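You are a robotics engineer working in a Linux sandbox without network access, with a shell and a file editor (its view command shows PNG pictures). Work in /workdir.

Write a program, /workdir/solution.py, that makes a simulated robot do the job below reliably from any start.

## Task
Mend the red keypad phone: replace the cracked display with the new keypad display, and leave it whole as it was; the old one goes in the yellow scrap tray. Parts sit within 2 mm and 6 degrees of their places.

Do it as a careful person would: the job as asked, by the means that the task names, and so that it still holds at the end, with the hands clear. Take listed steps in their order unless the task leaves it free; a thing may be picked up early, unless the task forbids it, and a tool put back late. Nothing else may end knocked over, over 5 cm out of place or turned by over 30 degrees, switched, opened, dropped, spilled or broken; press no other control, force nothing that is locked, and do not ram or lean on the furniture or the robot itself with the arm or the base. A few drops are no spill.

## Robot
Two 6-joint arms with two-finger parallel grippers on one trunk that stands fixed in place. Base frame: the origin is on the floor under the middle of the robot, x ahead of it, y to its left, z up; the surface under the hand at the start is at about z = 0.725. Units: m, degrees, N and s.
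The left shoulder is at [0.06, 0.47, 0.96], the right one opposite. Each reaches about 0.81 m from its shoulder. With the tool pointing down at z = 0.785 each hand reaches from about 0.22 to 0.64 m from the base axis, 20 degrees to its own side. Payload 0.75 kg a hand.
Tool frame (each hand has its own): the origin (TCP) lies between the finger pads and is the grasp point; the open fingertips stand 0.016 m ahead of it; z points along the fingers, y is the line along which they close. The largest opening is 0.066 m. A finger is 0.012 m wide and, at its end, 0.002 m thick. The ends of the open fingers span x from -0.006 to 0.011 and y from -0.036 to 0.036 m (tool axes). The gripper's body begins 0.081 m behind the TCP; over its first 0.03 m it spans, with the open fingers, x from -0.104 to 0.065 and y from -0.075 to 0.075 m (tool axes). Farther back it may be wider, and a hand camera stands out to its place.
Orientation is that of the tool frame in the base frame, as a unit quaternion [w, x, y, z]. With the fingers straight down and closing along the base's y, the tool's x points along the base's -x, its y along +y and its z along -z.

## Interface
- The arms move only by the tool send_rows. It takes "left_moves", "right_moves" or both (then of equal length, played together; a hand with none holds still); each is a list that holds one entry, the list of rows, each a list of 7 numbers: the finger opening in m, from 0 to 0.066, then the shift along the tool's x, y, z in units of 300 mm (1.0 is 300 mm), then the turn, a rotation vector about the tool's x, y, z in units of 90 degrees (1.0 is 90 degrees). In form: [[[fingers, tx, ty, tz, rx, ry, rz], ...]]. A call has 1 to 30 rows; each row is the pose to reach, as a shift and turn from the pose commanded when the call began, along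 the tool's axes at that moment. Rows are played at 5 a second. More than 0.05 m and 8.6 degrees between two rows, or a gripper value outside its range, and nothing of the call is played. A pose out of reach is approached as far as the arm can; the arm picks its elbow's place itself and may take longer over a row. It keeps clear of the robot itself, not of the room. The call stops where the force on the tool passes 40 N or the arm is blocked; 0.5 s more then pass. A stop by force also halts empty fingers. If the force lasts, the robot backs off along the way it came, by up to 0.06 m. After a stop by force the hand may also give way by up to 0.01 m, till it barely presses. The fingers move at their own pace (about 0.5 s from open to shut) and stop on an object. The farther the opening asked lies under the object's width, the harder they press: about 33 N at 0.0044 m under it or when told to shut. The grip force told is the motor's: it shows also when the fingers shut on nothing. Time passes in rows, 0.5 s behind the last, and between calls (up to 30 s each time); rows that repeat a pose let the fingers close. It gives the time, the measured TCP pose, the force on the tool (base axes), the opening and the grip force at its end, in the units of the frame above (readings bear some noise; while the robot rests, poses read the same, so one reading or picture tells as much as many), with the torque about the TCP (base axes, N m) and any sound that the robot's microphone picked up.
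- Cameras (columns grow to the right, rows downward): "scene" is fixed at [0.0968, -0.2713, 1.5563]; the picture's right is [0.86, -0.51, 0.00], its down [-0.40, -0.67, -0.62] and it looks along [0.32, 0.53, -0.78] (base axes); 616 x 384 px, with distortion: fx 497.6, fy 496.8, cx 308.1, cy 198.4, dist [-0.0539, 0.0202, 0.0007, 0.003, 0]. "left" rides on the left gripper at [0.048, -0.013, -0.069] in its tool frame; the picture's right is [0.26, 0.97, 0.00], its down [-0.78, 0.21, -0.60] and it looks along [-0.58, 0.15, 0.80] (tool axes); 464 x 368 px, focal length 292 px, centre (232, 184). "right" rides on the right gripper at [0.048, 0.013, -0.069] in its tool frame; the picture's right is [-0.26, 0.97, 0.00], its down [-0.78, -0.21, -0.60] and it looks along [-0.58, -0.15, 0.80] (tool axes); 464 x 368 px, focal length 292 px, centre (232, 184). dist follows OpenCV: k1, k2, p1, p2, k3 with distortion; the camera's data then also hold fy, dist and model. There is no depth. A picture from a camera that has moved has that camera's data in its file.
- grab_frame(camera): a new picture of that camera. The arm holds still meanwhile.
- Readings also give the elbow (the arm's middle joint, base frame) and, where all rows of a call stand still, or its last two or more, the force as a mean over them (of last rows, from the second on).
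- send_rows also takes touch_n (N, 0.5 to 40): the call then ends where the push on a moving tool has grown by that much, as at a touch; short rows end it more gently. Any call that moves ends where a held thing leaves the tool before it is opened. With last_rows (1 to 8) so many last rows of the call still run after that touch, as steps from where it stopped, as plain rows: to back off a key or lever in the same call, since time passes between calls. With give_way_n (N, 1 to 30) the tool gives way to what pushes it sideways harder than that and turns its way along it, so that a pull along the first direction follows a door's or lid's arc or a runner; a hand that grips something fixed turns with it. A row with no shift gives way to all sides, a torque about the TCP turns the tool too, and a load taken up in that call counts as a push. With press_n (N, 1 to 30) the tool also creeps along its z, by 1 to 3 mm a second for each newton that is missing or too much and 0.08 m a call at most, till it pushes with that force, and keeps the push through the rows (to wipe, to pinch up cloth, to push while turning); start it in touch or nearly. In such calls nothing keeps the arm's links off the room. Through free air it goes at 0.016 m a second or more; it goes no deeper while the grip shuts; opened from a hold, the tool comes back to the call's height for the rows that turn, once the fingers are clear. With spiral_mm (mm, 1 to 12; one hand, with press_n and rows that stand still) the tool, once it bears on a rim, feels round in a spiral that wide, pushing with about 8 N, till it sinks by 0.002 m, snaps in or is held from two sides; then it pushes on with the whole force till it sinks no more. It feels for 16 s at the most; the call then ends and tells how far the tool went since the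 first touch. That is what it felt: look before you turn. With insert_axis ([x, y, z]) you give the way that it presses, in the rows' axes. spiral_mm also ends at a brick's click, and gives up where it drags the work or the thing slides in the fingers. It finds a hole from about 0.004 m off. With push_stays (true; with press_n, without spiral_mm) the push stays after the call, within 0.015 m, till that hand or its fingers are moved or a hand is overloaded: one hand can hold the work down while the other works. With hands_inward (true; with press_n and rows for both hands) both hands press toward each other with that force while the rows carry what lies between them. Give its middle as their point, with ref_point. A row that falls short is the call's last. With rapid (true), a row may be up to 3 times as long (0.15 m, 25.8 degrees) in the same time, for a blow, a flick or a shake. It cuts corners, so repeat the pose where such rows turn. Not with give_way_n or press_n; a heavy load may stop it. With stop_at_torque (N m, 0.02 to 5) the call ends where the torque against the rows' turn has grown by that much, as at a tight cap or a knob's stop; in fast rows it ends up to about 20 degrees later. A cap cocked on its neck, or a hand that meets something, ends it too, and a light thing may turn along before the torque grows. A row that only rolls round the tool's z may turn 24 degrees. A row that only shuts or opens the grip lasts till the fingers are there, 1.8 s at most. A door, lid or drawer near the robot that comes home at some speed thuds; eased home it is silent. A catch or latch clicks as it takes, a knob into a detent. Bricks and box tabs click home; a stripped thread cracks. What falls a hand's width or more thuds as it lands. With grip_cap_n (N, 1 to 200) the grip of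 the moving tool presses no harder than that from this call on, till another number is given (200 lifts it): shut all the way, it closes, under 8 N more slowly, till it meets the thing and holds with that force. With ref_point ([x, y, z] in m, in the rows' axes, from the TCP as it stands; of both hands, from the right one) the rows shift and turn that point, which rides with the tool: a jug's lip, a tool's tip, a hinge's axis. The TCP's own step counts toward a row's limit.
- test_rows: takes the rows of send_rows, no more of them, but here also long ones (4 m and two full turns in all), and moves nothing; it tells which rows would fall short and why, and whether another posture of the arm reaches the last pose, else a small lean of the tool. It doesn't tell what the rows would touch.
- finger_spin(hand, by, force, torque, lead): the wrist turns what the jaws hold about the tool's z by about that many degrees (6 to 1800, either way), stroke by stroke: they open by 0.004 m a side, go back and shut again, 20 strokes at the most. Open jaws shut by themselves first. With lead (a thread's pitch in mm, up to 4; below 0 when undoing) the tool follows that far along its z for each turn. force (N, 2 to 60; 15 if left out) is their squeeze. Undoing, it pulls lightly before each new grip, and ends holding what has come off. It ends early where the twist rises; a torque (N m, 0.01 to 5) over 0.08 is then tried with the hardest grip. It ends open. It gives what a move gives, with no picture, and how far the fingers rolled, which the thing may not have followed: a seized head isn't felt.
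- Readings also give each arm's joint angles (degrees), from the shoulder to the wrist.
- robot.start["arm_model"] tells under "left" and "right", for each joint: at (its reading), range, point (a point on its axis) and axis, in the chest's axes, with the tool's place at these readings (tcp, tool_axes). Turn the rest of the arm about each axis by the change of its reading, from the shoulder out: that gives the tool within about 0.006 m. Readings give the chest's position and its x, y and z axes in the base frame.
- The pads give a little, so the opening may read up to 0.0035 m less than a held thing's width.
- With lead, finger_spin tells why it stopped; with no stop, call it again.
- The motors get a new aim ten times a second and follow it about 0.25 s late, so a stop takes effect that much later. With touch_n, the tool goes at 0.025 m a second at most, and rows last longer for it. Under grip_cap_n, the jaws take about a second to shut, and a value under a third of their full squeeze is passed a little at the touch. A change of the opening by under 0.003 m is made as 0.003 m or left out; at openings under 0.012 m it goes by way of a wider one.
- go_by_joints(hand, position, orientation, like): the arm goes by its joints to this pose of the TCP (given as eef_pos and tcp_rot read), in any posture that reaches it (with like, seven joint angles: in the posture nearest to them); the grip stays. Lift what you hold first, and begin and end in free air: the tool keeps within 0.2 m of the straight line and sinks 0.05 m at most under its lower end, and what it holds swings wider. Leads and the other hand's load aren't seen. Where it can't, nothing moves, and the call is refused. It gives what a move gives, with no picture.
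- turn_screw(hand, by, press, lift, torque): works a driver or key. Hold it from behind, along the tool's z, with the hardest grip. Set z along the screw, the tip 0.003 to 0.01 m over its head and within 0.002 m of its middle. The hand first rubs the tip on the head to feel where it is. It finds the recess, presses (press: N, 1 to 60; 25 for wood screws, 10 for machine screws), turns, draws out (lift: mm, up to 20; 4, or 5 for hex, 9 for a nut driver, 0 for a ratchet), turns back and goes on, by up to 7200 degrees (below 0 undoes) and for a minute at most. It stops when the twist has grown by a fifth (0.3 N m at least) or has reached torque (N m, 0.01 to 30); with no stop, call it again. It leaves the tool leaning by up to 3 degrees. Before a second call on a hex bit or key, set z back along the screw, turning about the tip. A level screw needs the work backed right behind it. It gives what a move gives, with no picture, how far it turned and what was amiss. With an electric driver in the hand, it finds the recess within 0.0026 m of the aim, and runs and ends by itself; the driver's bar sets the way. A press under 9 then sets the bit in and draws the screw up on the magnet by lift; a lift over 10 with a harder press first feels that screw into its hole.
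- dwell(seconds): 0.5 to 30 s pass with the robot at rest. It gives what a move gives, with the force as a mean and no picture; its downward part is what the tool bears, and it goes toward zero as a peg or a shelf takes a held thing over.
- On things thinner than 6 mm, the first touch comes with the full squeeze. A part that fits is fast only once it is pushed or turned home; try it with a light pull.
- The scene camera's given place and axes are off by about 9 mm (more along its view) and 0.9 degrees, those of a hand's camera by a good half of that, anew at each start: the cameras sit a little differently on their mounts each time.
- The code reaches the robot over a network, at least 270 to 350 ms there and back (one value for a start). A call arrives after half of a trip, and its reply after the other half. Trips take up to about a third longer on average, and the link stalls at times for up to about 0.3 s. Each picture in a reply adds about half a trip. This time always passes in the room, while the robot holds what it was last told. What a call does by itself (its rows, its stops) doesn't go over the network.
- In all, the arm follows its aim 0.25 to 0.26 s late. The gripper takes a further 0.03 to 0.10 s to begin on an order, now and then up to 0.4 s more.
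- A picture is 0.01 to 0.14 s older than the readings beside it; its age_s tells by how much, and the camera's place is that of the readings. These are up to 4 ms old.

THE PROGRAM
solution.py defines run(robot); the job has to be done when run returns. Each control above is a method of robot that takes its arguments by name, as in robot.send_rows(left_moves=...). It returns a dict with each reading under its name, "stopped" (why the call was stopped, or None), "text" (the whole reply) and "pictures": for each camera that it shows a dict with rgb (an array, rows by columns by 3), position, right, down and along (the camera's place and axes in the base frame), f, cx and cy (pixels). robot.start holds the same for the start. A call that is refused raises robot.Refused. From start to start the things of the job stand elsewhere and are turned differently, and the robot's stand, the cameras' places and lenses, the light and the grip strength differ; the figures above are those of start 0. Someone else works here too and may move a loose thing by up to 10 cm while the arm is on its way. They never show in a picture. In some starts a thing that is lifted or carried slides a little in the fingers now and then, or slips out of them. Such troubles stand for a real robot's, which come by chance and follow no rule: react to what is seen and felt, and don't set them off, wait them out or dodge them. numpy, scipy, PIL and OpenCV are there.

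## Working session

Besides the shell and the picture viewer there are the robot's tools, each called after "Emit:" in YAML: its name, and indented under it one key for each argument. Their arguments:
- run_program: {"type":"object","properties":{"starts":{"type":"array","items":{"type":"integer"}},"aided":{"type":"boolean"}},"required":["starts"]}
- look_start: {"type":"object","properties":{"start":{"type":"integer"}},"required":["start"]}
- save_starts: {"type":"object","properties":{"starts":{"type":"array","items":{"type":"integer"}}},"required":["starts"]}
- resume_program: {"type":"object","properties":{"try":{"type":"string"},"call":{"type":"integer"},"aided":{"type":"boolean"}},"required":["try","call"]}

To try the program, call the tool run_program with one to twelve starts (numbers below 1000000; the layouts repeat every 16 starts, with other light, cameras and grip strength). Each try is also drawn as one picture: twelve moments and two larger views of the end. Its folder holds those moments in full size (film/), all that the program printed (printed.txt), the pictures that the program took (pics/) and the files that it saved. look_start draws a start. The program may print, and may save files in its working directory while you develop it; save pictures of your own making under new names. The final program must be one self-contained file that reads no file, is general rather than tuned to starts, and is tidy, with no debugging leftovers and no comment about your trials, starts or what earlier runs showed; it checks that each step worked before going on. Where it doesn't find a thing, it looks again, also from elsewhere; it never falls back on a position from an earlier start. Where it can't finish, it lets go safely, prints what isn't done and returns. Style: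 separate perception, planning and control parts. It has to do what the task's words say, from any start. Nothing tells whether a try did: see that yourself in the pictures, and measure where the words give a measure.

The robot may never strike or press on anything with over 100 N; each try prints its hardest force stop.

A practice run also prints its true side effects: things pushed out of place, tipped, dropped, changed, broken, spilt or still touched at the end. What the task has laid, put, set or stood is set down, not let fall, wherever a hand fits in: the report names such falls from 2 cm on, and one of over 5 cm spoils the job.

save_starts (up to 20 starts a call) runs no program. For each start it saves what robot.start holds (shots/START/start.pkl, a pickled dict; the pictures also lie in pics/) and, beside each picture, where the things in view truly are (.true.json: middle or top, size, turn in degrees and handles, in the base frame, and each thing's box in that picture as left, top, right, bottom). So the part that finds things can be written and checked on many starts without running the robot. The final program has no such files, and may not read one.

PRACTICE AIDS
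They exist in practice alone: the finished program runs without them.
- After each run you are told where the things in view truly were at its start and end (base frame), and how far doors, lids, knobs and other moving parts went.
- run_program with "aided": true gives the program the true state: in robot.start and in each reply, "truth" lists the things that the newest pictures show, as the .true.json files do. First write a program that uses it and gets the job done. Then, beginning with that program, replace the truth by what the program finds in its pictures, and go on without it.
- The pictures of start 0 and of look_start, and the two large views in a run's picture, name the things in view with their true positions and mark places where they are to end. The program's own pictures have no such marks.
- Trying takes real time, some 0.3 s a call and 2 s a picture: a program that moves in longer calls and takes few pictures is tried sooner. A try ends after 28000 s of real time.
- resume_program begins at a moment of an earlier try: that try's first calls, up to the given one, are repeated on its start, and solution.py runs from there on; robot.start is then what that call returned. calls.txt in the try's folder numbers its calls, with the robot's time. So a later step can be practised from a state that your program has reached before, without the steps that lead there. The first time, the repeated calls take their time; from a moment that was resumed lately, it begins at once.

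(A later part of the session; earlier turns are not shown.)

```bash
cd /workdir; cat src/c_arm.py src/c_hand.py
```

```text
# ----------------------------------------------------------------- control

class Arm:
    """Moves one arm in the frame of its own readings, making up for its soft joints.

    A joint hangs off its command by as much as its load makes it sag, and its friction
    lets it follow only once the command is a further way (the slack) beyond that.
    """

    SAG = np.array([0.0, 1.15, 1.1, 4.0, 1.2, 0.0])  # degrees for each kg m
    SLACK = np.array([0.3, 0.19, 0.44, 0.17, 0.14, 0.31])  # degrees
    LOADED_SLACK = np.array([0.0, 0.56, 0.0, 0.0, 0.0, 0.0])  # degrees for each kg m
    STIFFNESS = np.array([1.0, 4.1, 3.0, 0.6, 1.6, 0.5])  # N m for each degree

    def __init__(self, robot, name):
        self.robot, self.name = robot, name
        self.kin = Kinematics(robot.start, name)
        self.fingers = WIDE_OPEN
        self.snaps = 0
        self.take_reading(robot.start)
        self.command, self.doubt = self.tip, 10.0
        self.rest()

    def rest(self):
        self.aim, self.sense = self.joints, np.zeros(6)

    def take_reading(self, reply):
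        w, x, y, z = reply[self.name + "_tcp_rot"]
        tool = pose(Rotation.from_quat([x, y, z, w]).as_matrix(), np.array(reply[self.name + "_eef_pos"]) * 1000)
        self.tip = tool @ TIP
        self.joints = self.kin.joints_for(self.tip, np.array(reply[self.name + "_joint angles"])[self.kin.moving])
        self.opening = reply[self.name + "_opening"] * 1000
        self.snaps += any(line.startswith("heard") and "snap" in line for line in reply["text"].splitlines())
        self.force = np.array(reply[self.name + "_ft_force"]); self.reply = reply  #DEV
        if extra(reply) and reply["time_s"] > 0: log('      TEXT', extra(reply))  #DEV

    def call(self, control, **arguments):
        try:
            reply = control(**arguments)
        except self.robot.Refused as refusal:
            raise Trouble(f"a move was refused ({refusal})") from refusal
        self.take_reading(reply)
        return reply

    def command_for(self, joints, sense=0.0, force=(0.0, 0.0, 0.0)):
        """The pose to command for the joints to reach these angles, each moving the way that `sense` tells."""
        loads = self.kin.loads(joints)
        slack = self.SLACK + self.LOADED_SLACK * np.abs(loads)
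        push = self.kin.torques(joints, force) / self.STIFFNESS
        return self.kin.forward(joints - self.SAG * loads + sense * slack + push)

    def play(self, tips, **options):
        """Commands these poses of the fingertips, one to a row; a step too long for a row is split."""
        steps = []
        for last, tip in zip([self.command] + tips, tips):
            steps += between(last, tip, 40.0, 7.0)
        while steps:
            back = TIP @ inverse(self.command)
            sixes = [to_six(back @ tip @ inverse(TIP)) for tip in steps[:30]]
            rows = [[self.fingers / 1000, *(six[:3] / 300).tolist(), *(six[3:] / 90).tolist()] for six in sixes]
            reply = self.call(self.robot.send_rows, **{self.name + "_moves": [rows]}, **options)
            self.command, steps = steps[len(rows) - 1], steps[len(rows):]
            if reply["stopped"] or "out of reach" in reply["text"]:
                self.command, self.doubt = self.command_for(self.joints), 10.0
                self.rest()
                if self.fingers > 0 and "left the tool" in reply["text"]:
                    return False
                raise Trouble(f"a move ended early ({reply['stopped'] or 'out of reach'})")
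        return True

    def set_fingers(self, opening, **options):
        self.fingers = min(float(opening), WIDE_OPEN)
        self.play([self.command] * 3, **options)

    def relax(self):
        """Takes off whatever the arm pushes with."""
        self.play([self.command_for(self.joints)] * 2)
        self.rest()

    def jump(self, tip, like):
        """Goes through free air by the joints, into the posture nearest to `like`."""
        tool = tip @ inverse(TIP)
        x, y, z, w = Rotation.from_matrix(tool[:3, :3]).as_quat().tolist()
        self.call(self.robot.go_by_joints, hand=self.name, position=(tool[:3, 3] / 1000).tolist(),
                  orientation=[w, x, y, z], like=np.insert(like, 2, 0.0).tolist())
        self.command, self.doubt = tip, 0.1
        self.rest()

    def move(self, goals, pace, free):
        """Goes in straight lines through sets of joint angles and ends with every joint in the middle of its slack.

        What a move that ends in free air misses by tells how far the commanded pose is mistaken.
        """
        last, tips = self.joints, []
        for goal in goals:
            for step in between(self.kin.forward(last), self.kin.forward(goal), pace, 4.5):
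                joints = self.kin.joints_for(step, last)
                tips.append(self.command_for(joints, np.clip((joints - last) / 0.04, -1, 1)))
                last = joints
            tips.append(tips[-1])
        whole = self.play(tips + [self.command_for(last)])
        self.rest()
        if free and whole:
            miss = to_six(inverse(self.kin.forward(last)) @ self.tip)
            gain, most = self.doubt / (1 + self.doubt), 2 * (1 + self.doubt)
            self.command = self.command @ to_pose(gain * np.clip(miss, -most, most))
            self.doubt = gain + 0.02

    def trace(self, path, forces):
        """Goes through a path of joint angles while it pushes with the given forces (N, base axes)."""
        tips = []
        for joints, force in zip(path, forces):
            self.sense = np.clip(self.sense + (joints - self.aim) / 0.04, -1, 1)
            self.aim = joints
            tips.append(self.command_for(joints, self.sense, force))
        self.play(tips)


TABLE_HEIGHT = 727.0
TRAVEL_HEIGHT = 45.0
HOVER = 16.0
GRIP_TOLERANCE = np.array([1.8, 1.2, 0.4, 0.6, 1.2, 0.7])
RETIRED_POSTURE = np.array([20.0, 0.0, 100.0, 0.0, 80.0, 20.0])
FIRST_TOUCH, SQUEEZE = 5.0, 25.0
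RESTING = (4, 4, 3, 1.5, 1.5, 4)
IN_FINGERS = (3, 1.5, 3, 3, 6, 1.5)


class Hand:
    """An arm with its camera: looks at things and handles them, in the bench's frame."""

    def __init__(self, robot, name):
        self.robot, self.name = robot, name
        self.arm = Arm(robot, name)
        self.mount = inverse(View(robot.start["pictures"][name]).camera) @ self.arm.tip
        self.bearings = None
        self.at_work = self.calibrated = False
        self.held = self.grasp = None

    # Looking

    def tip(self):
        return self.bearings.tip(self.arm.joints)

    def camera(self):
        return self.tip() @ inverse(self.mount)

    def snapshot(self):
        return dev_picture(self)  #DEV
        return View(self.robot.grab_frame(camera=self.name)["pictures"][self.name])

    def picture(self, of=None):
        """A view in which the fingers, and whatever else they hold than the thing looked for, are marked as in the way."""
        view = self.snapshot()
        view.hide_fingers(self.mount, self.arm.opening)
        if self.held and self.held is not of:
            view.hidden |= view.shadow_of(apply(self.mount @ self.grasp, self.held.corners * (1.2, 1, 1)))
        return view

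    def calibrate(self):
        """Finds, once, how the camera sits on the hand. Tells whether that is known."""
        if not self.calibrated:
            view = self.snapshot()
            match = find_mount(view, self.mount, self.arm.opening)
            log('   mount', to_six(inverse(self.mount) @ match.pose), '%.2f %d' % (match.share, match.seen), view.spread); dev_save(view)  #DEV
            if match.share > 0.7:
                self.mount, self.calibrated = match.pose, True
        return self.calibrated

    def find_bench(self, closed):
        """Takes bearings on the vice, which may be some centimetres from where it is expected. Tells whether it was seen."""
        view, model = self.picture(), phone_edges if closed else bench_edges
        expected = inverse(self.camera())
        starts = [expected] + [m for m, _ in view.sweep(model, expected, 110, 2.0)]
        starts = [m @ turn(z=yaw) for m in starts for yaw in (0, 180)
                  if closed or (inverse(expected) @ m @ turn(z=yaw))[0, 0] > 0]
        matches = [view.fit(model, m, (20, 20, 20, 5, 5, 5), (16, 10, 6, 4, 3, 3)) for m in starts]
        match = max(matches, key=lambda m: m.seen * m.share)
        log('   bench', to_six(inverse(expected) @ match.pose), '%.2f %d' % (match.share, match.seen), sorted(int(m.seen * m.share) for m in matches)); view.fit(model, match.pose, (1,) * 6, (3,)); view.fits = view.fits[-1:]; dev_save(view)  #DEV
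        if match.share < 0.7 or match.seen < 120:
            return False
        if not self.bearings.sightings or np.linalg.norm((match.pose - expected)[:3, 3]) > 12:
            bench = level(self.arm.tip @ inverse(self.mount) @ match.pose)
            self.bearings = Bearings(self.arm.kin, shift(z=TABLE_HEIGHT - bench[2, 3]) @ bench)
        self.bearings.add(self.arm.joints, inverse(match.pose) @ self.mount)
        return True

    def measure(self, thing, guess, sigma, spans):
        """The pose of a thing near `guess`, or None. Over the phone the same picture corrects the bearings."""
        view = self.picture(thing)
        bench = inverse(self.camera())
        start = view.scan(thing.edges, bench @ guess, spans, 1.0)
        match = view.fit(thing.edges, bench @ guess, sigma, (6, 4, 3, 3), start=start)
        note = '%.2f %d' % (match.share, match.seen)  #DEV
        if abs(self.tip()[1, 3]) < 40 and match.good():
            hidden = view.shadow_of(apply(match.pose, thing.corners * (1.1, 1, 1)))
            vice = view.fit(bench_edges, bench, (2, 2, 2, 0.5, 0.5, 0.5), (8, 5, 3, 3), hidden)
            note += ' / %.2f %d dpred %s' % (vice.share, vice.seen, (inverse(vice.pose) @ self.mount)[:3, 3] - self.tip()[:3, 3])  #DEV
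            if vice.good():
                self.bearings.add(self.arm.joints, inverse(vice.pose) @ self.mount)
        dev_save(view); found = self.camera() @ match.pose  #DEV
        log('   ', view.name, thing.name[:7], 'off' if in_phone(found) else 'at', to_six(inverse(thing.seat) @ found if in_phone(found) else found), note)  #DEV
        return self.camera() @ match.pose if match.good() else None

    def see(self, thing, guess, span=5):
        where = self.measure(thing, guess, RESTING, (span, span, 0))
        if where is None:
            raise Trouble(f"the {thing.name} is not where it was expected")
        return where

    def see_held(self):
        """Measures anew how the held part sits in the fingers, and returns its pose."""
        self.check_hold()
        where = self.measure(self.held, self.tip() @ self.grasp, IN_FINGERS, (7, 1, 4))
        if where is None:
            raise Trouble(f"the {self.held.name} is not seen in the fingers")
        self.grasp = inverse(self.tip()) @ where
        log('        grasp', to_six(inverse(self.grasp) @ turn(x=180)), 'op %.1f' % self.arm.opening, 'F', self.arm.force)  #DEV
        return where

    def holds(self):
        return self.held is not None and -4.5 < self.arm.opening - self.held.size[1] < 1.5

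    def check_hold(self):
        if not self.holds():
            raise Trouble(f"the fingers do not hold the {self.held.name}")

    # Moving

    def move(self, *tips, pace=20.0, free=True):
        self.arm.move([self.bearings.joints_for(tip, self.arm.joints) for tip in tips], pace, free)

    def trace(self, steps):
        """Goes through steps of a fingertip pose and a force to push with."""
        path = [self.bearings.joints_for(tip, self.arm.joints) for tip, _ in steps]
        self.arm.trace(path, [self.bearings.bench[:3, :3] @ force for _, force in steps])

    def lowest(self, tip):
        """The height of the lowest point of the fingers and of what they hold, with the fingertips at `tip`."""
        points = block(-FINGER_HALF, FINGER_HALF, self.arm.opening / 2, 0.0, 0.0)
        if self.held:
            points = np.vstack([points, apply(self.grasp, self.held.corners)])
        return apply(tip, points)[:, 2].min()

    def rise(self, height=TRAVEL_HEIGHT, pace=8.0):
        """Goes straight up till the fingers and what they hold are at a height."""
        goal = shift(z=height - self.lowest(self.tip())) @ self.tip()
        for _ in range(5):
            if self.lowest(self.tip()) > height - 3:
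                return
            self.move(goal, pace=pace)
            log('        rise', gap(self.tip(), goal))  #DEV
        raise Trouble(f"the {self.name} hand does not come up")

    def travel(self, tip):
        """Goes, clear of all on the mat, to a pose or to over it."""
        self.rise()
        goal = shift(z=max(0.0, TRAVEL_HEIGHT - self.lowest(tip))) @ tip
        self.move(goal)
        log('        travel', gap(self.tip(), goal))  #DEV

    def settle(self, tip, tolerance, tries=6):
        """Moves till the fingertips are within `tolerance` (mm and degrees, bench axes) of a pose, or held up.

        Each try comes in anew from behind and above, since a joint that hardly moves ends anywhere in its slack.
        """
        held_up = 0
        for _ in range(tries):
            self.move(shift(-4, 0, 4) @ tip, tip, pace=8.0)
            miss = gap(self.tip(), tip)
            log('        settle', miss)  #DEV
            held_up = held_up + 1 if miss[2] > 2.5 else 0
            if (np.abs(miss) < tolerance).all() or held_up == 2:
                break

    def go_and_look(self, tip):
        """Goes to a viewpoint, with the fingers wide open."""
        if not self.at_work:
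            joints = self.bearings.joints_for(shift(z=40) @ tip, WORKING_POSTURE)
            self.arm.jump(self.arm.kin.forward(joints), joints)
            self.at_work = True
        self.rise()
        self.arm.fingers = WIDE_OPEN
        self.travel(tip)

    def retire(self, ahead=340.0, aside=0.8):
        """Goes up and aside, out of the other arm's way."""
        kin = self.arm.kin
        if self.at_work:
            self.rise(110.0, pace=20.0)
        tip = shift(ahead, aside * kin.shoulder[1], kin.shoulder[2] + 20) @ turn(y=180)
        self.arm.jump(tip, kin.joints_for(tip, RETIRED_POSTURE))
        self.at_work = False

    # Handling

    def hover(self, part, where, grip):
        """Brings the open fingers over a part that lies near `where`; returns its pose."""
        self.rise()
        self.arm.fingers = min(part.size[1] + 9, WIDE_OPEN)
        self.travel(shift(z=HOVER) @ grip.on(where))
        where = self.see(part, where, 20)
        off = np.abs(gap(self.tip(), shift(z=HOVER) @ grip.on(where)))
        if off[:3].max() > 6 or off[3:].max() > 4:
            self.move(shift(z=HOVER) @ grip.on(where), pace=10.0)
            where = self.see(part, where, 20)
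        return where

    def take(self, part, where, grip):
        """Grips the part over which the hand hovers, and lifts it."""
        self.settle(shift(z=part.size[2] + 2) @ grip.on(where), (2, 1.8, 2, 1, 1, 1))
        where = self.see(part, where)
        for _ in range(3):
            self.settle(grip.on(where), GRIP_TOLERANCE, tries=8)
            where = self.see(part, where)
            off = (np.abs(gap(self.tip(), grip.on(where))) / GRIP_TOLERANCE).max()
            if off < 1.3 or off > 6:
                break
        if off > 3:
            raise Trouble(f"the fingers do not get round the {part.name}")
        self.held, self.grasp = part, inverse(self.tip()) @ where
        log('        before', to_six(inverse(self.grasp) @ turn(x=180)))  #DEV
        for force in (FIRST_TOUCH, SQUEEZE):
            self.arm.set_fingers(0, grip_cap_n=force)
        self.check_hold()
        self.rise(self.lowest(self.tip()) + 13, pace=3.0)
        self.see_held()

    def let_go(self):
        """Opens the fingers and lifts them off the part; returns where it should lie."""
        part, where = self.held, self.tip() @ self.grasp
        self.arm.relax()
        self.held = None
        self.arm.set_fingers(part.size[1] + 7)
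        self.rise(self.lowest(self.tip()) + HOVER, pace=5.0)
        return where

    def carry(self, place):
        """Brings the held part over a place."""
        self.travel(place @ inverse(self.grasp))
        self.see_held()

    def set_down(self, place):
        """Lowers the held part from over `place` till it rests there, and lets go."""
        tip = place @ inverse(self.grasp)
        self.settle(shift(z=10) @ tip, (2, 1.5, 2, 1, 1, 1), tries=2)
        self.move(shift(z=3) @ tip, pace=4.0, free=False)
        for depth in (1, 3, 5, 7):
            self.move(shift(z=-depth) @ tip, pace=2.0, free=False)
            log('        down', gap(self.tip(), tip), self.arm.force)  #DEV
            if gap(self.tip(), tip)[2] > 1.5 - depth:
                break
        return self.let_go()

    def insert(self, flush):
        """Works the held part into its place in the phone, far end first, and lets go.

        It is set down tilted and short of its place, swept from side to side till that end
        drops between the walls, slid home and laid flat.
        """
        part = self.held
        short, home = -1.6 * part.slide, 0.4 * part.slide
        down, along = np.array([0.0, 0.0, -1.0]), np.array([part.slide, 0.0, 0.0])

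        def at(x, y=0.0, z=0.0, pitch=part.tilt, yaw=0.0):
            rise = part.size[0] / 2 * np.sin(np.radians(pitch))
            return part.seat @ shift(x, y, z + rise) @ turn(y=pitch, z=yaw) @ inverse(self.grasp)

        self.travel(at(short, z=part.depth + 8))
        self.see_held()
        for _ in range(4):
            self.move(at(short, z=part.depth + 8), pace=8.0)
            self.see_held()
            self.settle(at(short, z=part.depth + 3), (1.0, 1.0, 1.2, 0.5, 0.7, 0.35))
            self.see_held()
            self.trace([(at(short, z=z), down * 2 * (z < 0.1)) for z in np.linspace(part.depth + 2, 0, 6)]
                       + [(at(short, y), down * 2.5) for y in 1.8 * np.sin(np.arange(1, 13) * np.pi / 6)]
                       + [(at(x), down * 2.5 + along) for x in (short / 2, 0, home, home)])
            heights = corner_heights(part, self.see_held()) - flush
            log('      tilted', heights)  #DEV
            if heights[2:].max() < 0.6 * part.depth:
                break
        pitches = np.r_[np.linspace(part.tilt, 0, 13)[1:], np.zeros(5)]
        self.trace([(at(home, 0.5 * np.sin(i * np.pi / 2), 0.0, pitch, 0.4 * np.sin(i * np.pi / 3)), down * 4 + along)
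                    for i, pitch in enumerate(pitches)])
        log('      flat', corner_heights(part, self.see_held()) - flush)  #DEV
        return self.let_go()

    def press(self, part, where, grip):
        """Pushes a part home with a fingertip on each of its sides. Tells whether it snapped."""
        corner = np.clip(grip.lean / 4, -1, 1) * FINGER_HALF * grip.tip[0, 0]
        touch = level(where) @ shift(corner, 0, part.size[2] - part.foot) @ grip.tip
        self.arm.fingers = 2 * part.rails - FINGER_THICK
        self.move(shift(z=10) @ touch)
        self.settle(shift(z=3.5) @ touch, (1.5, 0.8, 1.5, 0.7, 1.5, 1.5))
        snaps = self.arm.snaps
        self.trace([(shift(z=z) @ touch, np.zeros(3)) for z in (2, 1, 0)])
        for force in (8, 14, 19, 24, 28):
            self.trace([(shift(z=-0.6) @ touch, np.array([0, 0, -force * share])) for share in (0.8, 1, 1)])
            log('      press', force, self.arm.force, gap(self.tip(), touch))  #DEV
            if self.arm.snaps > snaps:
                break
        self.rise(self.lowest(touch) + HOVER, pace=5.0)
        return self.arm.snaps > snaps
```

```bash
cd /workdir; cat src/d_job.py src/b_plan.py
```

```text
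# --------------------------------------------------------------------- job

LOOKOUTS = [(0, -130), (0, 130), (0, 0), (-70, -220), (70, -220), (70, -80), (-70, -80), (-70, 80), (70, 80), (70, 220), (-70, 220)]
UNDER = {BEZEL: NEW_DISPLAY, COVER: KEYS}
FLUSH, UNSNAPPED = 0.7, 2.2
MOST_TROUBLES = 14
MOST_TROUBLES = 5  #DEV


def shows_cracks(view, where):
    """Whether the screen of the display at `where` (camera frame) is broken up by cracks."""
    spots = np.stack(np.meshgrid(np.arange(-15, 16.0), np.arange(-11, 12.0), [4.9]), -1)[:, :, 0]
    shade = view.sample(view.image, view.project(apply(where, spots))).mean(2)
    return (shade - cv2.GaussianBlur(shade, (0, 0), 1.5)).std() > 0.05 * shade.mean()


def spot(view, bench, thing, point, others):
    """The pose of a thing that a picture shows round `point` on the bench (camera frame), or None.

    What lies at the places of the `others` is not taken for it.
    """
    frames = [(shift(*point, 0 if thing is TRAY else 3), 150)]
    if thing is not TRAY and abs(point[1]) < 70:
        frames += [(shift(z=28), 60), (shift(z=12), 80)]
    matches = [view.fit(thing.edges, start, (5, 5, 1.5 if thing is TRAY else 6, 2, 2, 5), (6, 4, 3, 3))
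               for frame, span in frames for start, score in view.sweep(thing.edges, bench @ frame, span, 2.0) if score > 0.35]
    log('   spot', view.name, thing.name, [(to_six(inverse(bench) @ m.pose).round(), '%.2f %.2f' % (m.share, m.whole)) for m in matches if m.good()])  #DEV
    matches = [m for m in matches if m.good() and m.share > 0.75 and m.whole > 0.5
               and not any(np.linalg.norm((inverse(bench) @ m.pose - other)[:2, 3]) < 12 for other in others)
               and not any(rival.whole > m.whole and np.linalg.norm((rival.pose - m.pose)[:3, 3]) < 25 for rival in matches)]
    if thing in (OLD_DISPLAY, NEW_DISPLAY):
        matches = [m for m in matches if shows_cracks(view, m.pose) == (thing is OLD_DISPLAY)]
    return inverse(bench) @ max(matches, key=lambda m: m.whole).pose if matches else None


class Repair:
    """The steps of the job, and what is known of where the loose things are."""

    def __init__(self, robot):
        self.robot = robot
        self.hands = [Hand(robot, "left"), Hand(robot, "right")]
        self.places = {part: part.seat for part in (COVER, KEYS, BEZEL, OLD_DISPLAY)}
        self.unsure = {NEW_DISPLAY, TRAY}
        self.flush = {}
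        self.plan = Planner(self.hands, self.places)
        self.to_do = ([(self.survey, TRAY, "find the {}"), (self.survey, NEW_DISPLAY, "find the {}")]
                      + [(self.take_off, part, "take off the {}") for part in (COVER, KEYS, BEZEL)]
                      + [(self.scrap, OLD_DISPLAY, "lay the {} in the scrap tray")]
                      + [(self.fit, part, "fit the {}") for part in (NEW_DISPLAY, BEZEL, KEYS, COVER)])

    # Finding things

    def overviews(self):
        """Pictures of the table: the first at hand, then others with the arms in one place after another."""
        yield View(self.robot.start["pictures"]["scene"])
        for ahead, aside in ((340, 0.8), (300, 1.3), (420, 1.2), (330, 0.45)):
            for hand in self.hands:
                hand.retire(ahead, aside)
            for camera in ("scene", "left", "right"):
                yield View(self.robot.grab_frame(camera=camera)["pictures"][camera])

    def find_phone(self):
        for view in self.overviews():
            found, score = view.sweep(phone_edges, inverse(view.camera) @ shift(450, 0, TABLE_HEIGHT), 320, 4.0)[0]
            log('   scene %.2f' % score, to_six(view.camera @ found))  #DEV
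            if score < 0.6:
                continue
            for hand in self.hands:
                hand.bearings = Bearings(hand.arm.kin, view.camera @ found)
            grip = self.plan.fitting(COVER, COVER.seat)
            if grip and self.bring_in(grip.hand):
                return
        raise Trouble("the phone is not to be found")

    def worker(self):
        return next((hand for hand in self.hands if hand.at_work), None)

    def bring_in(self, hand):
        """Brings a hand over the phone, the other one out of its way. Tells whether it has its bearings."""
        other = next(h for h in self.hands if h is not hand)
        log('USE', hand.name)  #DEV
        if not hand.at_work:
            other.retire()
        if other.bearings.sightings and not hand.bearings.sightings:
            hand.bearings = Bearings(hand.arm.kin, other.bearings.bench)
        closed = height_over_seat(COVER, self.places[COVER]) < 3
        for point, distance in (((0, 0, 0), 110), ((0, 45, 0), 150), ((0, -45, 0), 130)):
            tip = self.plan.viewpoint(hand, point, distance)
            if tip is not None:
                hand.go_and_look(tip)
                if hand.calibrate() and hand.find_bench(closed):
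                    return True
        hand.retire()
        return False

    def use(self, hand):
        if not hand.at_work and not self.bring_in(hand):
            raise Trouble(f"the {hand.name} hand does not get its bearings")

    def locate(self, thing):
        """Where a thing is; if that is in doubt, it is looked for, from one place after another."""
        if thing not in self.unsure:
            return self.places[thing]
        others = [where for other, where in self.places.items()
                  if other not in self.unsure and TRAY not in (thing, other) and not in_phone(where)]
        for point in ([self.places[thing][:2, 3]] if thing in self.places else []) + LOOKOUTS:
            hands = sorted(self.hands, key=lambda hand: not hand.at_work)
            hand = next((hand for hand in hands if self.plan.viewpoint(hand, (*point, 0), 130) is not None), None)
            if hand is None:
                continue
            self.use(hand)
            tip = self.plan.viewpoint(hand, (*point, 0), 130)
            if tip is None:
                continue
            hand.go_and_look(tip)
            view = hand.picture()
            where = spot(view, inverse(hand.camera()), thing, point, others)
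            dev_save(view)  #DEV
            if where is not None:
                self.unsure.discard(thing)
                self.places[thing] = where
                return where
        raise Trouble(f"the {thing.name} is not to be found")

    def confirm(self, hand, thing, guess, span=6):
        """Looks at a thing from where the hand is. Tells whether it was seen near `guess`."""
        where = hand.measure(thing, guess, RESTING, (span, span, 0))
        self.places[thing] = guess if where is None else where
        if where is None:
            self.unsure.add(thing)
        return where is not None

    # Handling things

    def planned(self, plan, part):
        """Makes a plan and brings in the hand that it names; plans again once that hand knows its bearings."""
        for _ in range(3):
            result = plan(part, self.locate(part))
            if result is None:
                return None
            hand = (result[0] if isinstance(result, tuple) else result).hand
            if hand.at_work:
                return result
            self.use(hand)
        return None

    def hover(self, part, grip):
        """Looks at a part from just over it. The first look in the phone tells how it reads when it is home."""
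        where = self.places[part] = grip.hand.hover(part, self.places[part], grip)
        if part is not NEW_DISPLAY and height_over_seat(part, where) < 1.4:
            self.flush.setdefault(part, corner_heights(part, where))
        return where

    def flush_of(self, part):
        return self.flush.get(OLD_DISPLAY if part is NEW_DISPLAY else part, 0.3)

    def height(self, part):
        return height_over_seat(part, self.places[part], self.flush_of(part))

    def put_down(self, hand, place):
        part = hand.held
        if not self.confirm(hand, part, hand.set_down(place), 8):
            raise Trouble(f"the {part.name} is not where it was set down")

    def park(self, part):
        """Sets a part down on a free spot of the mat."""
        plan = self.planned(self.plan.parking, part)
        if plan is None:
            raise Trouble(f"no hand can lay the {part.name} aside")
        grip, place = plan
        log('PARK', part.name, grip.hand.name, grip.lean, place[:2, 3], *self.plan.note)  #DEV
        grip.hand.take(part, self.hover(part, grip), grip)
        grip.hand.carry(place)
        self.put_down(grip.hand, place)

    def pick_up(self, part, plan):
        """Takes a part in the grip that `plan` gives; where there is none, by way of the mat."""
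        grip = self.planned(plan, part)
        if grip is None:
            self.park(part)
            grip = self.planned(plan, part)
        if grip is None:
            raise Trouble(f"no hand can take the {part.name} where it has to go")
        log('PICK', part.name, grip.hand.name, grip.lean, *self.plan.note)  #DEV
        grip.hand.take(part, self.hover(part, grip), grip)
        return grip

    def inspect(self, part):
        """Takes a close look at a part in the phone; returns the grip in which the hand stands over it."""
        grip = self.planned(self.plan.fitting, part)
        if grip is None:
            raise Trouble(f"no hand reaches the {part.name}")
        self.hover(part, grip)
        return grip

    # The steps: each looks at how things stand and does what is left, so it can be taken again

    def survey(self, thing):
        if not self.worker():
            self.find_phone()
        self.locate(thing)

    def take_off(self, part):
        where = self.locate(part)
        if where[2, 3] > 3 or slant(where) > 3:
            self.park(part)

    def scrap(self, part):
        if in_tray(self.locate(part), self.locate(TRAY)):
            return
        hand = self.pick_up(part, self.plan.scrapping).hand
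        place = self.plan.place_in_tray(part, hand)
        for _ in range(2):
            if place is None:
                raise Trouble(f"the {part.name} cannot be laid in the tray from this grip")
            hand.carry(place)
            if not self.confirm(hand, TRAY, self.places[TRAY], 12):
                raise Trouble("the scrap tray is not where it was")
            aimed, place = place, self.plan.place_in_tray(part, hand)
            if place is not None and np.abs(gap(place, aimed)).max() < 15:
                break
        self.put_down(hand, aimed if place is None else place)
        self.confirm(hand, TRAY, self.places[TRAY], 12)
        if not in_tray(self.places[part], self.locate(TRAY)):
            raise Trouble(f"the {part.name} is not in the tray")

    def fit(self, part):
        """Puts a part in the phone. One that only seems to stand high is left to the next snap to decide."""
        if UNDER.get(part) in self.unsure:
            self.take_off(part)
            self.fit(UNDER[part])
        grip = self.inspect(part) if in_phone(self.locate(part)) else None
        for _ in range(3):
            if self.height(part) < (UNSNAPPED if part.rails else FLUSH):
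                break
            grip = self.pick_up(part, self.plan.fitting)
            self.places[part] = grip.hand.see(part, grip.hand.insert(self.flush_of(part)))
            log('      released', corner_heights(part, self.places[part]) - self.flush_of(part), 'flush', self.flush_of(part))  #DEV
        allowed = UNSNAPPED
        if part.rails and self.height(part) < UNSNAPPED:
            allowed = 1.5 * FLUSH if grip.hand.press(part, self.places[part], grip) else FLUSH
            self.places[part] = grip.hand.see(part, self.places[part])
            log('      pressed', allowed, corner_heights(part, self.places[part]) - self.flush_of(part))  #DEV
        if self.height(part) > allowed:
            if part.rails:
                self.unsure.add(UNDER[part])
            raise Trouble(f"the {part.name} does not go home")

    # Keeping at it

    def unload(self):
        """Frees the working hand: puts what it still holds back where it took it, and rises."""
        hand = self.worker()
        if hand and hand.held:
            part = hand.held
            self.unsure.add(part)
            if hand.holds():
                hand.travel(self.places[part] @ inverse(hand.grasp))
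                self.places[part] = hand.set_down(self.places[part])
            else:
                self.places[part] = hand.let_go()
        if hand:
            hand.rise()

    def carry_out(self):
        troubles = 0
        while self.to_do and troubles <= MOST_TROUBLES:
            step, thing, _ = self.to_do[0]
            dev_step(self)  #DEV
            try:
                self.unload()
                step(thing)
                self.to_do.pop(0)
            except Trouble as trouble:
                print(f"trouble: {trouble}")
                log('TROUBLE', trouble); dev_truth(self)  #DEV
                troubles += 1
                self.unsure.add(thing)

    def withdraw(self):
        for _ in range(3):
            try:
                self.unload()
                if self.worker():
                    self.worker().retire()
                return
            except Trouble as trouble:
                print(f"trouble: {trouble}")


def run(robot):
    robot = Robot(robot)  #DEV
    repair = dev_resume(robot) or Repair(robot)  #DEV
    #FINAL repair = Repair(robot)
    try:
        repair.carry_out()
    except Exception: import traceback; log(traceback.format_exc())  #DEV
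    finally:
        repair.withdraw()
    for _, thing, words in repair.to_do:
        print("not done:", words.format(thing.name))
    log('END', 'DONE' if not repair.to_do else 'NOT DONE', 'calls', robot.calls, 'real %d' % (time.time() - _BEAT[1]))  #DEV


# ---------------------------------------------------------------- planning

class Trouble(Exception):
    """A step did not work out."""


MAT = np.array([(-108.0, -228.0), (108.0, 228.0)])
FIXTURES = [np.array([(-80, -42), (80, 42)]), np.array([(-18, -112), (18, -78)])] + [
    np.array([(x - 15, y - 13), (x + 15, y + 13)]) for x in (-50, 50) for y in (100, 185)]
TRAY_INSIDE, TRAY_FLOOR = np.array([52.0, 39.5]), 4.0
GRIPPER_HEEL = np.array([(-107.4, y, -97.0) for y in (-75, 75)])
STAND_FRONT, STAND_TOP = 210.0, 836.0
WORKING_POSTURE = np.array([45.0, 20.0, 80.0, -20.0, 50.0, -130.0])
LEANS = range(-12, 37, 3)


def hand_pose(lean, yaw=0.0):
    """Fingers down and leaning ahead, with the camera on the far side."""
    return turn(z=yaw) @ turn(y=-lean) @ turn(x=180)


def level(m):
    return pose(None, m[:3, 3]) @ turn(z=heading(m))


def in_phone(where):
    return bool(abs(where[0, 3]) < 60 and abs(where[1, 3]) < 30 and where[2, 3] > 20)


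def in_tray(where, tray):
    return (np.abs((inverse(tray) @ where)[:2, 3]) < TRAY_INSIDE - 12).all()


def corner_heights(part, where):
    """How far the corners of a part stand above its place in the phone: the near two, then the far two."""
    return apply(inverse(part.seat) @ where, part.corners[:4])[:, 2]


def height_over_seat(part, where, flush=0.0):
    """How far a part's highest corner stands above `flush`; infinite unless the part is lined up with its place."""
    off = np.abs(to_six(inverse(part.seat) @ where))
    return (corner_heights(part, where) - flush).max() if off[:2].max() < 1.5 and off[5] < 4 else np.inf


def box_round(points, margin=0.0):
    return np.array([points[:, :2].min(0) - margin, points[:, :2].max(0) + margin])


def overlap(a, b):
    return (a[0] < b[1]).all() and (b[0] < a[1]).all()


def room_for(thing, where):
    """Boxes on the mat that a thing needs: for itself with its tab, and for the fingers that grip it."""
    length, width = thing.size[:2] / 2
    return (box_round(apply(where, block(-length - 3, length + 3, width + 3, 0, 0))),
            box_round(apply(where, block(-18, 12, width + 12, 0, 0))))


def stand_clearance(tip):
    heel = apply(tip, GRIPPER_HEEL)
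    return np.maximum(heel[:, 0] - STAND_FRONT, heel[:, 2] - STAND_TOP).min()


class Grip:
    """How a hand holds a part: `tip` is the pose of the fingertips in the part's frame."""

    def __init__(self, hand, part, lean, yaw):
        self.hand, self.lean = hand, lean
        self.tip = shift(z=part.foot + FINGER_HALF * abs(np.sin(np.radians(lean)))) @ hand_pose(lean, yaw)

    def on(self, where):
        """The pose of the fingertips on a part that lies at `where`."""
        return (level(where) if slant(where) < 2.5 else where) @ self.tip


class Planner:
    """Chooses hands, grips and places. All poses are in the bench's frame."""

    def __init__(self, hands, places):
        self.hands, self.places = hands, places
        self.note = ()  #DEV

    @staticmethod
    def strain(hand, tip):
        """A cost that grows as a pose nears the end of the arm's reach or the robot's own stand."""
        tip = hand.bearings.bench @ tip
        spare, clear = hand.arm.kin.spare_reach(tip), stand_clearance(tip)
        if spare < 8 or clear < 0 or tip[0, 0] < 0:
            return np.inf
        return max(0, 55 - spare) ** 2 / 80 + max(0, 20 - clear) ** 2 / 40

    @staticmethod
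    def reaches(hand, tip):
        kin = hand.arm.kin
        joints = hand.bearings.joints_for(tip, WORKING_POSTURE)
        arrives = np.abs(to_six(inverse(tip) @ hand.bearings.tip(joints))).max() < 0.1
        within = (joints > kin.range[:, 0] + 4).all() and (joints < kin.range[:, 1] - 4).all()
        return arrives and within and stand_clearance(kin.forward(joints)) > 4

    def cheapest(self, options):
        """Of options (cost, hand, fingertip poses, result), the result of the cheapest that can be done."""
        ranked = [(cost + (0 if hand.at_work else 6) + max(self.strain(hand, tip) for tip in tips), hand, tips, result)
                  for cost, hand, tips, result in options]
        for cost, hand, tips, result in sorted(ranked, key=lambda option: option[0])[:60]:
            if cost < np.inf and all(self.reaches(hand, tip) for tip in tips):
                self.note = ('cost %.1f' % cost, hand.name, 'spare', [int(hand.arm.kin.spare_reach(hand.bearings.bench @ t)) for t in tips], 'clear', [int(stand_clearance(hand.bearings.bench @ t)) for t in tips])  #DEV
                return result
        return None

    def grips(self, part, where):
        """The grips, with their costs, in which a part can be taken from where it is."""
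        for hand, lean, yaw in itertools.product(self.hands, LEANS, (0, 180)):
            grip = Grip(hand, part, lean, yaw)
            if self.strain(hand, where @ grip.tip) < np.inf:
                yield (lean - 10) ** 2 / 40, grip

    def free_spots(self, part):
        """Free places on the mat, with their costs."""
        rooms = [room_for(thing, where) for thing, where in self.places.items()
                 if thing is not part and not in_phone(where)]
        solid = FIXTURES + [body for body, _ in rooms]
        crowding = part.size[0] / 9
        for x, y in itertools.product(range(-80, 81, 10), range(-207, 208, 5)):
            body, fingers = room_for(part, shift(x, y))
            if ((body[0] >= MAT[0]).all() and (body[1] <= MAT[1]).all()
                    and not any(overlap(body, box) or overlap(fingers, box) for box in solid)
                    and not any(overlap(body, box) for _, box in rooms)):
                yield np.hypot(x, y) / 25 + (crowding if y < 0 else 0), shift(x, y)

    @staticmethod
    def at_seat(part, tip):
        return [part.seat @ tip, part.seat @ turn(y=part.tilt) @ tip]

    def parking(self, part, where):
        """A grip, and a spot on the mat from which the part can later be taken where it has to go."""
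        onward = self.scrapping if part is OLD_DISPLAY else self.fitting
        back = in_phone(where) and part is not OLD_DISPLAY
        grips, spots = list(self.grips(part, where)), list(self.free_spots(part))
        while True:
            plan = self.cheapest(
                (cost + far, grip.hand, [where @ grip.tip, spot @ grip.tip] + back * self.at_seat(part, grip.tip), (grip, spot))
                for cost, grip in grips for far, spot in spots)
            note = self.note  #DEV
            if plan is None or onward(part, plan[1]):
                self.note = note  #DEV
                return plan
            spots = [(far, spot) for far, spot in spots if np.linalg.norm((spot - plan[1])[:2, 3]) > 30]

    def fitting(self, part, where):
        """A grip in which a part can be both taken and fitted."""
        return self.cheapest((cost, grip.hand, [where @ grip.tip] + self.at_seat(part, grip.tip), grip)
                             for cost, grip in self.grips(part, where))

    def tray_poses(self, part, tip):
        """Poses, with their costs, in which a part held so stands on the tray's floor with the fingers clear of its rim."""
        tray = self.places[TRAY]
        fingers = np.vstack([apply(tip, finger_corners(part.size[1] + 6, side, 20)) for side in (-1, 1)])
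        for yaw, pitch in itertools.product(range(-180, 180, 12), (0, 8, 16)):
            turned = turn(z=yaw) @ turn(y=-pitch * np.sign(tip[0, 0]))
            low, high = box_round(apply(turned, np.vstack([part.corners, fingers])))
            margin = (TRAY_INSIDE - (high - low) / 2).min()
            lift = TRAY_FLOOR - apply(turned, part.corners)[:, 2].min()
            yield pitch / 2 + max(0, 8 - margin), tray @ shift(*(-(low + high) / 2), lift) @ turned

    def scrapping(self, part, where):
        """A grip in which a part can be both taken and laid in the tray."""
        return self.cheapest((cost + more, grip.hand, [where @ grip.tip, place @ grip.tip], grip)
                             for cost, grip in self.grips(part, where) for more, place in self.tray_poses(part, grip.tip))

    def place_in_tray(self, part, hand):
        tip = inverse(hand.grasp)
        return self.cheapest((cost, hand, [place @ tip], place) for cost, place in self.tray_poses(part, tip))

    def viewpoint(self, hand, point, distance):
        """A pose from which the hand's camera sees a point ahead of the fingers."""
        ahead, back = -heading(hand.bearings.bench), shift(0.47 * distance - 5, 0, -distance)
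        poses = (((lean - 20) ** 2 / 60 + abs(yaw) / 8, shift(*point) @ hand_pose(lean, ahead + yaw) @ back)
                 for lean in range(5, 61, 5) for yaw in range(-60, 61, 15))
        return self.cheapest((cost, hand, [tip], tip) for cost, tip in poses)
```

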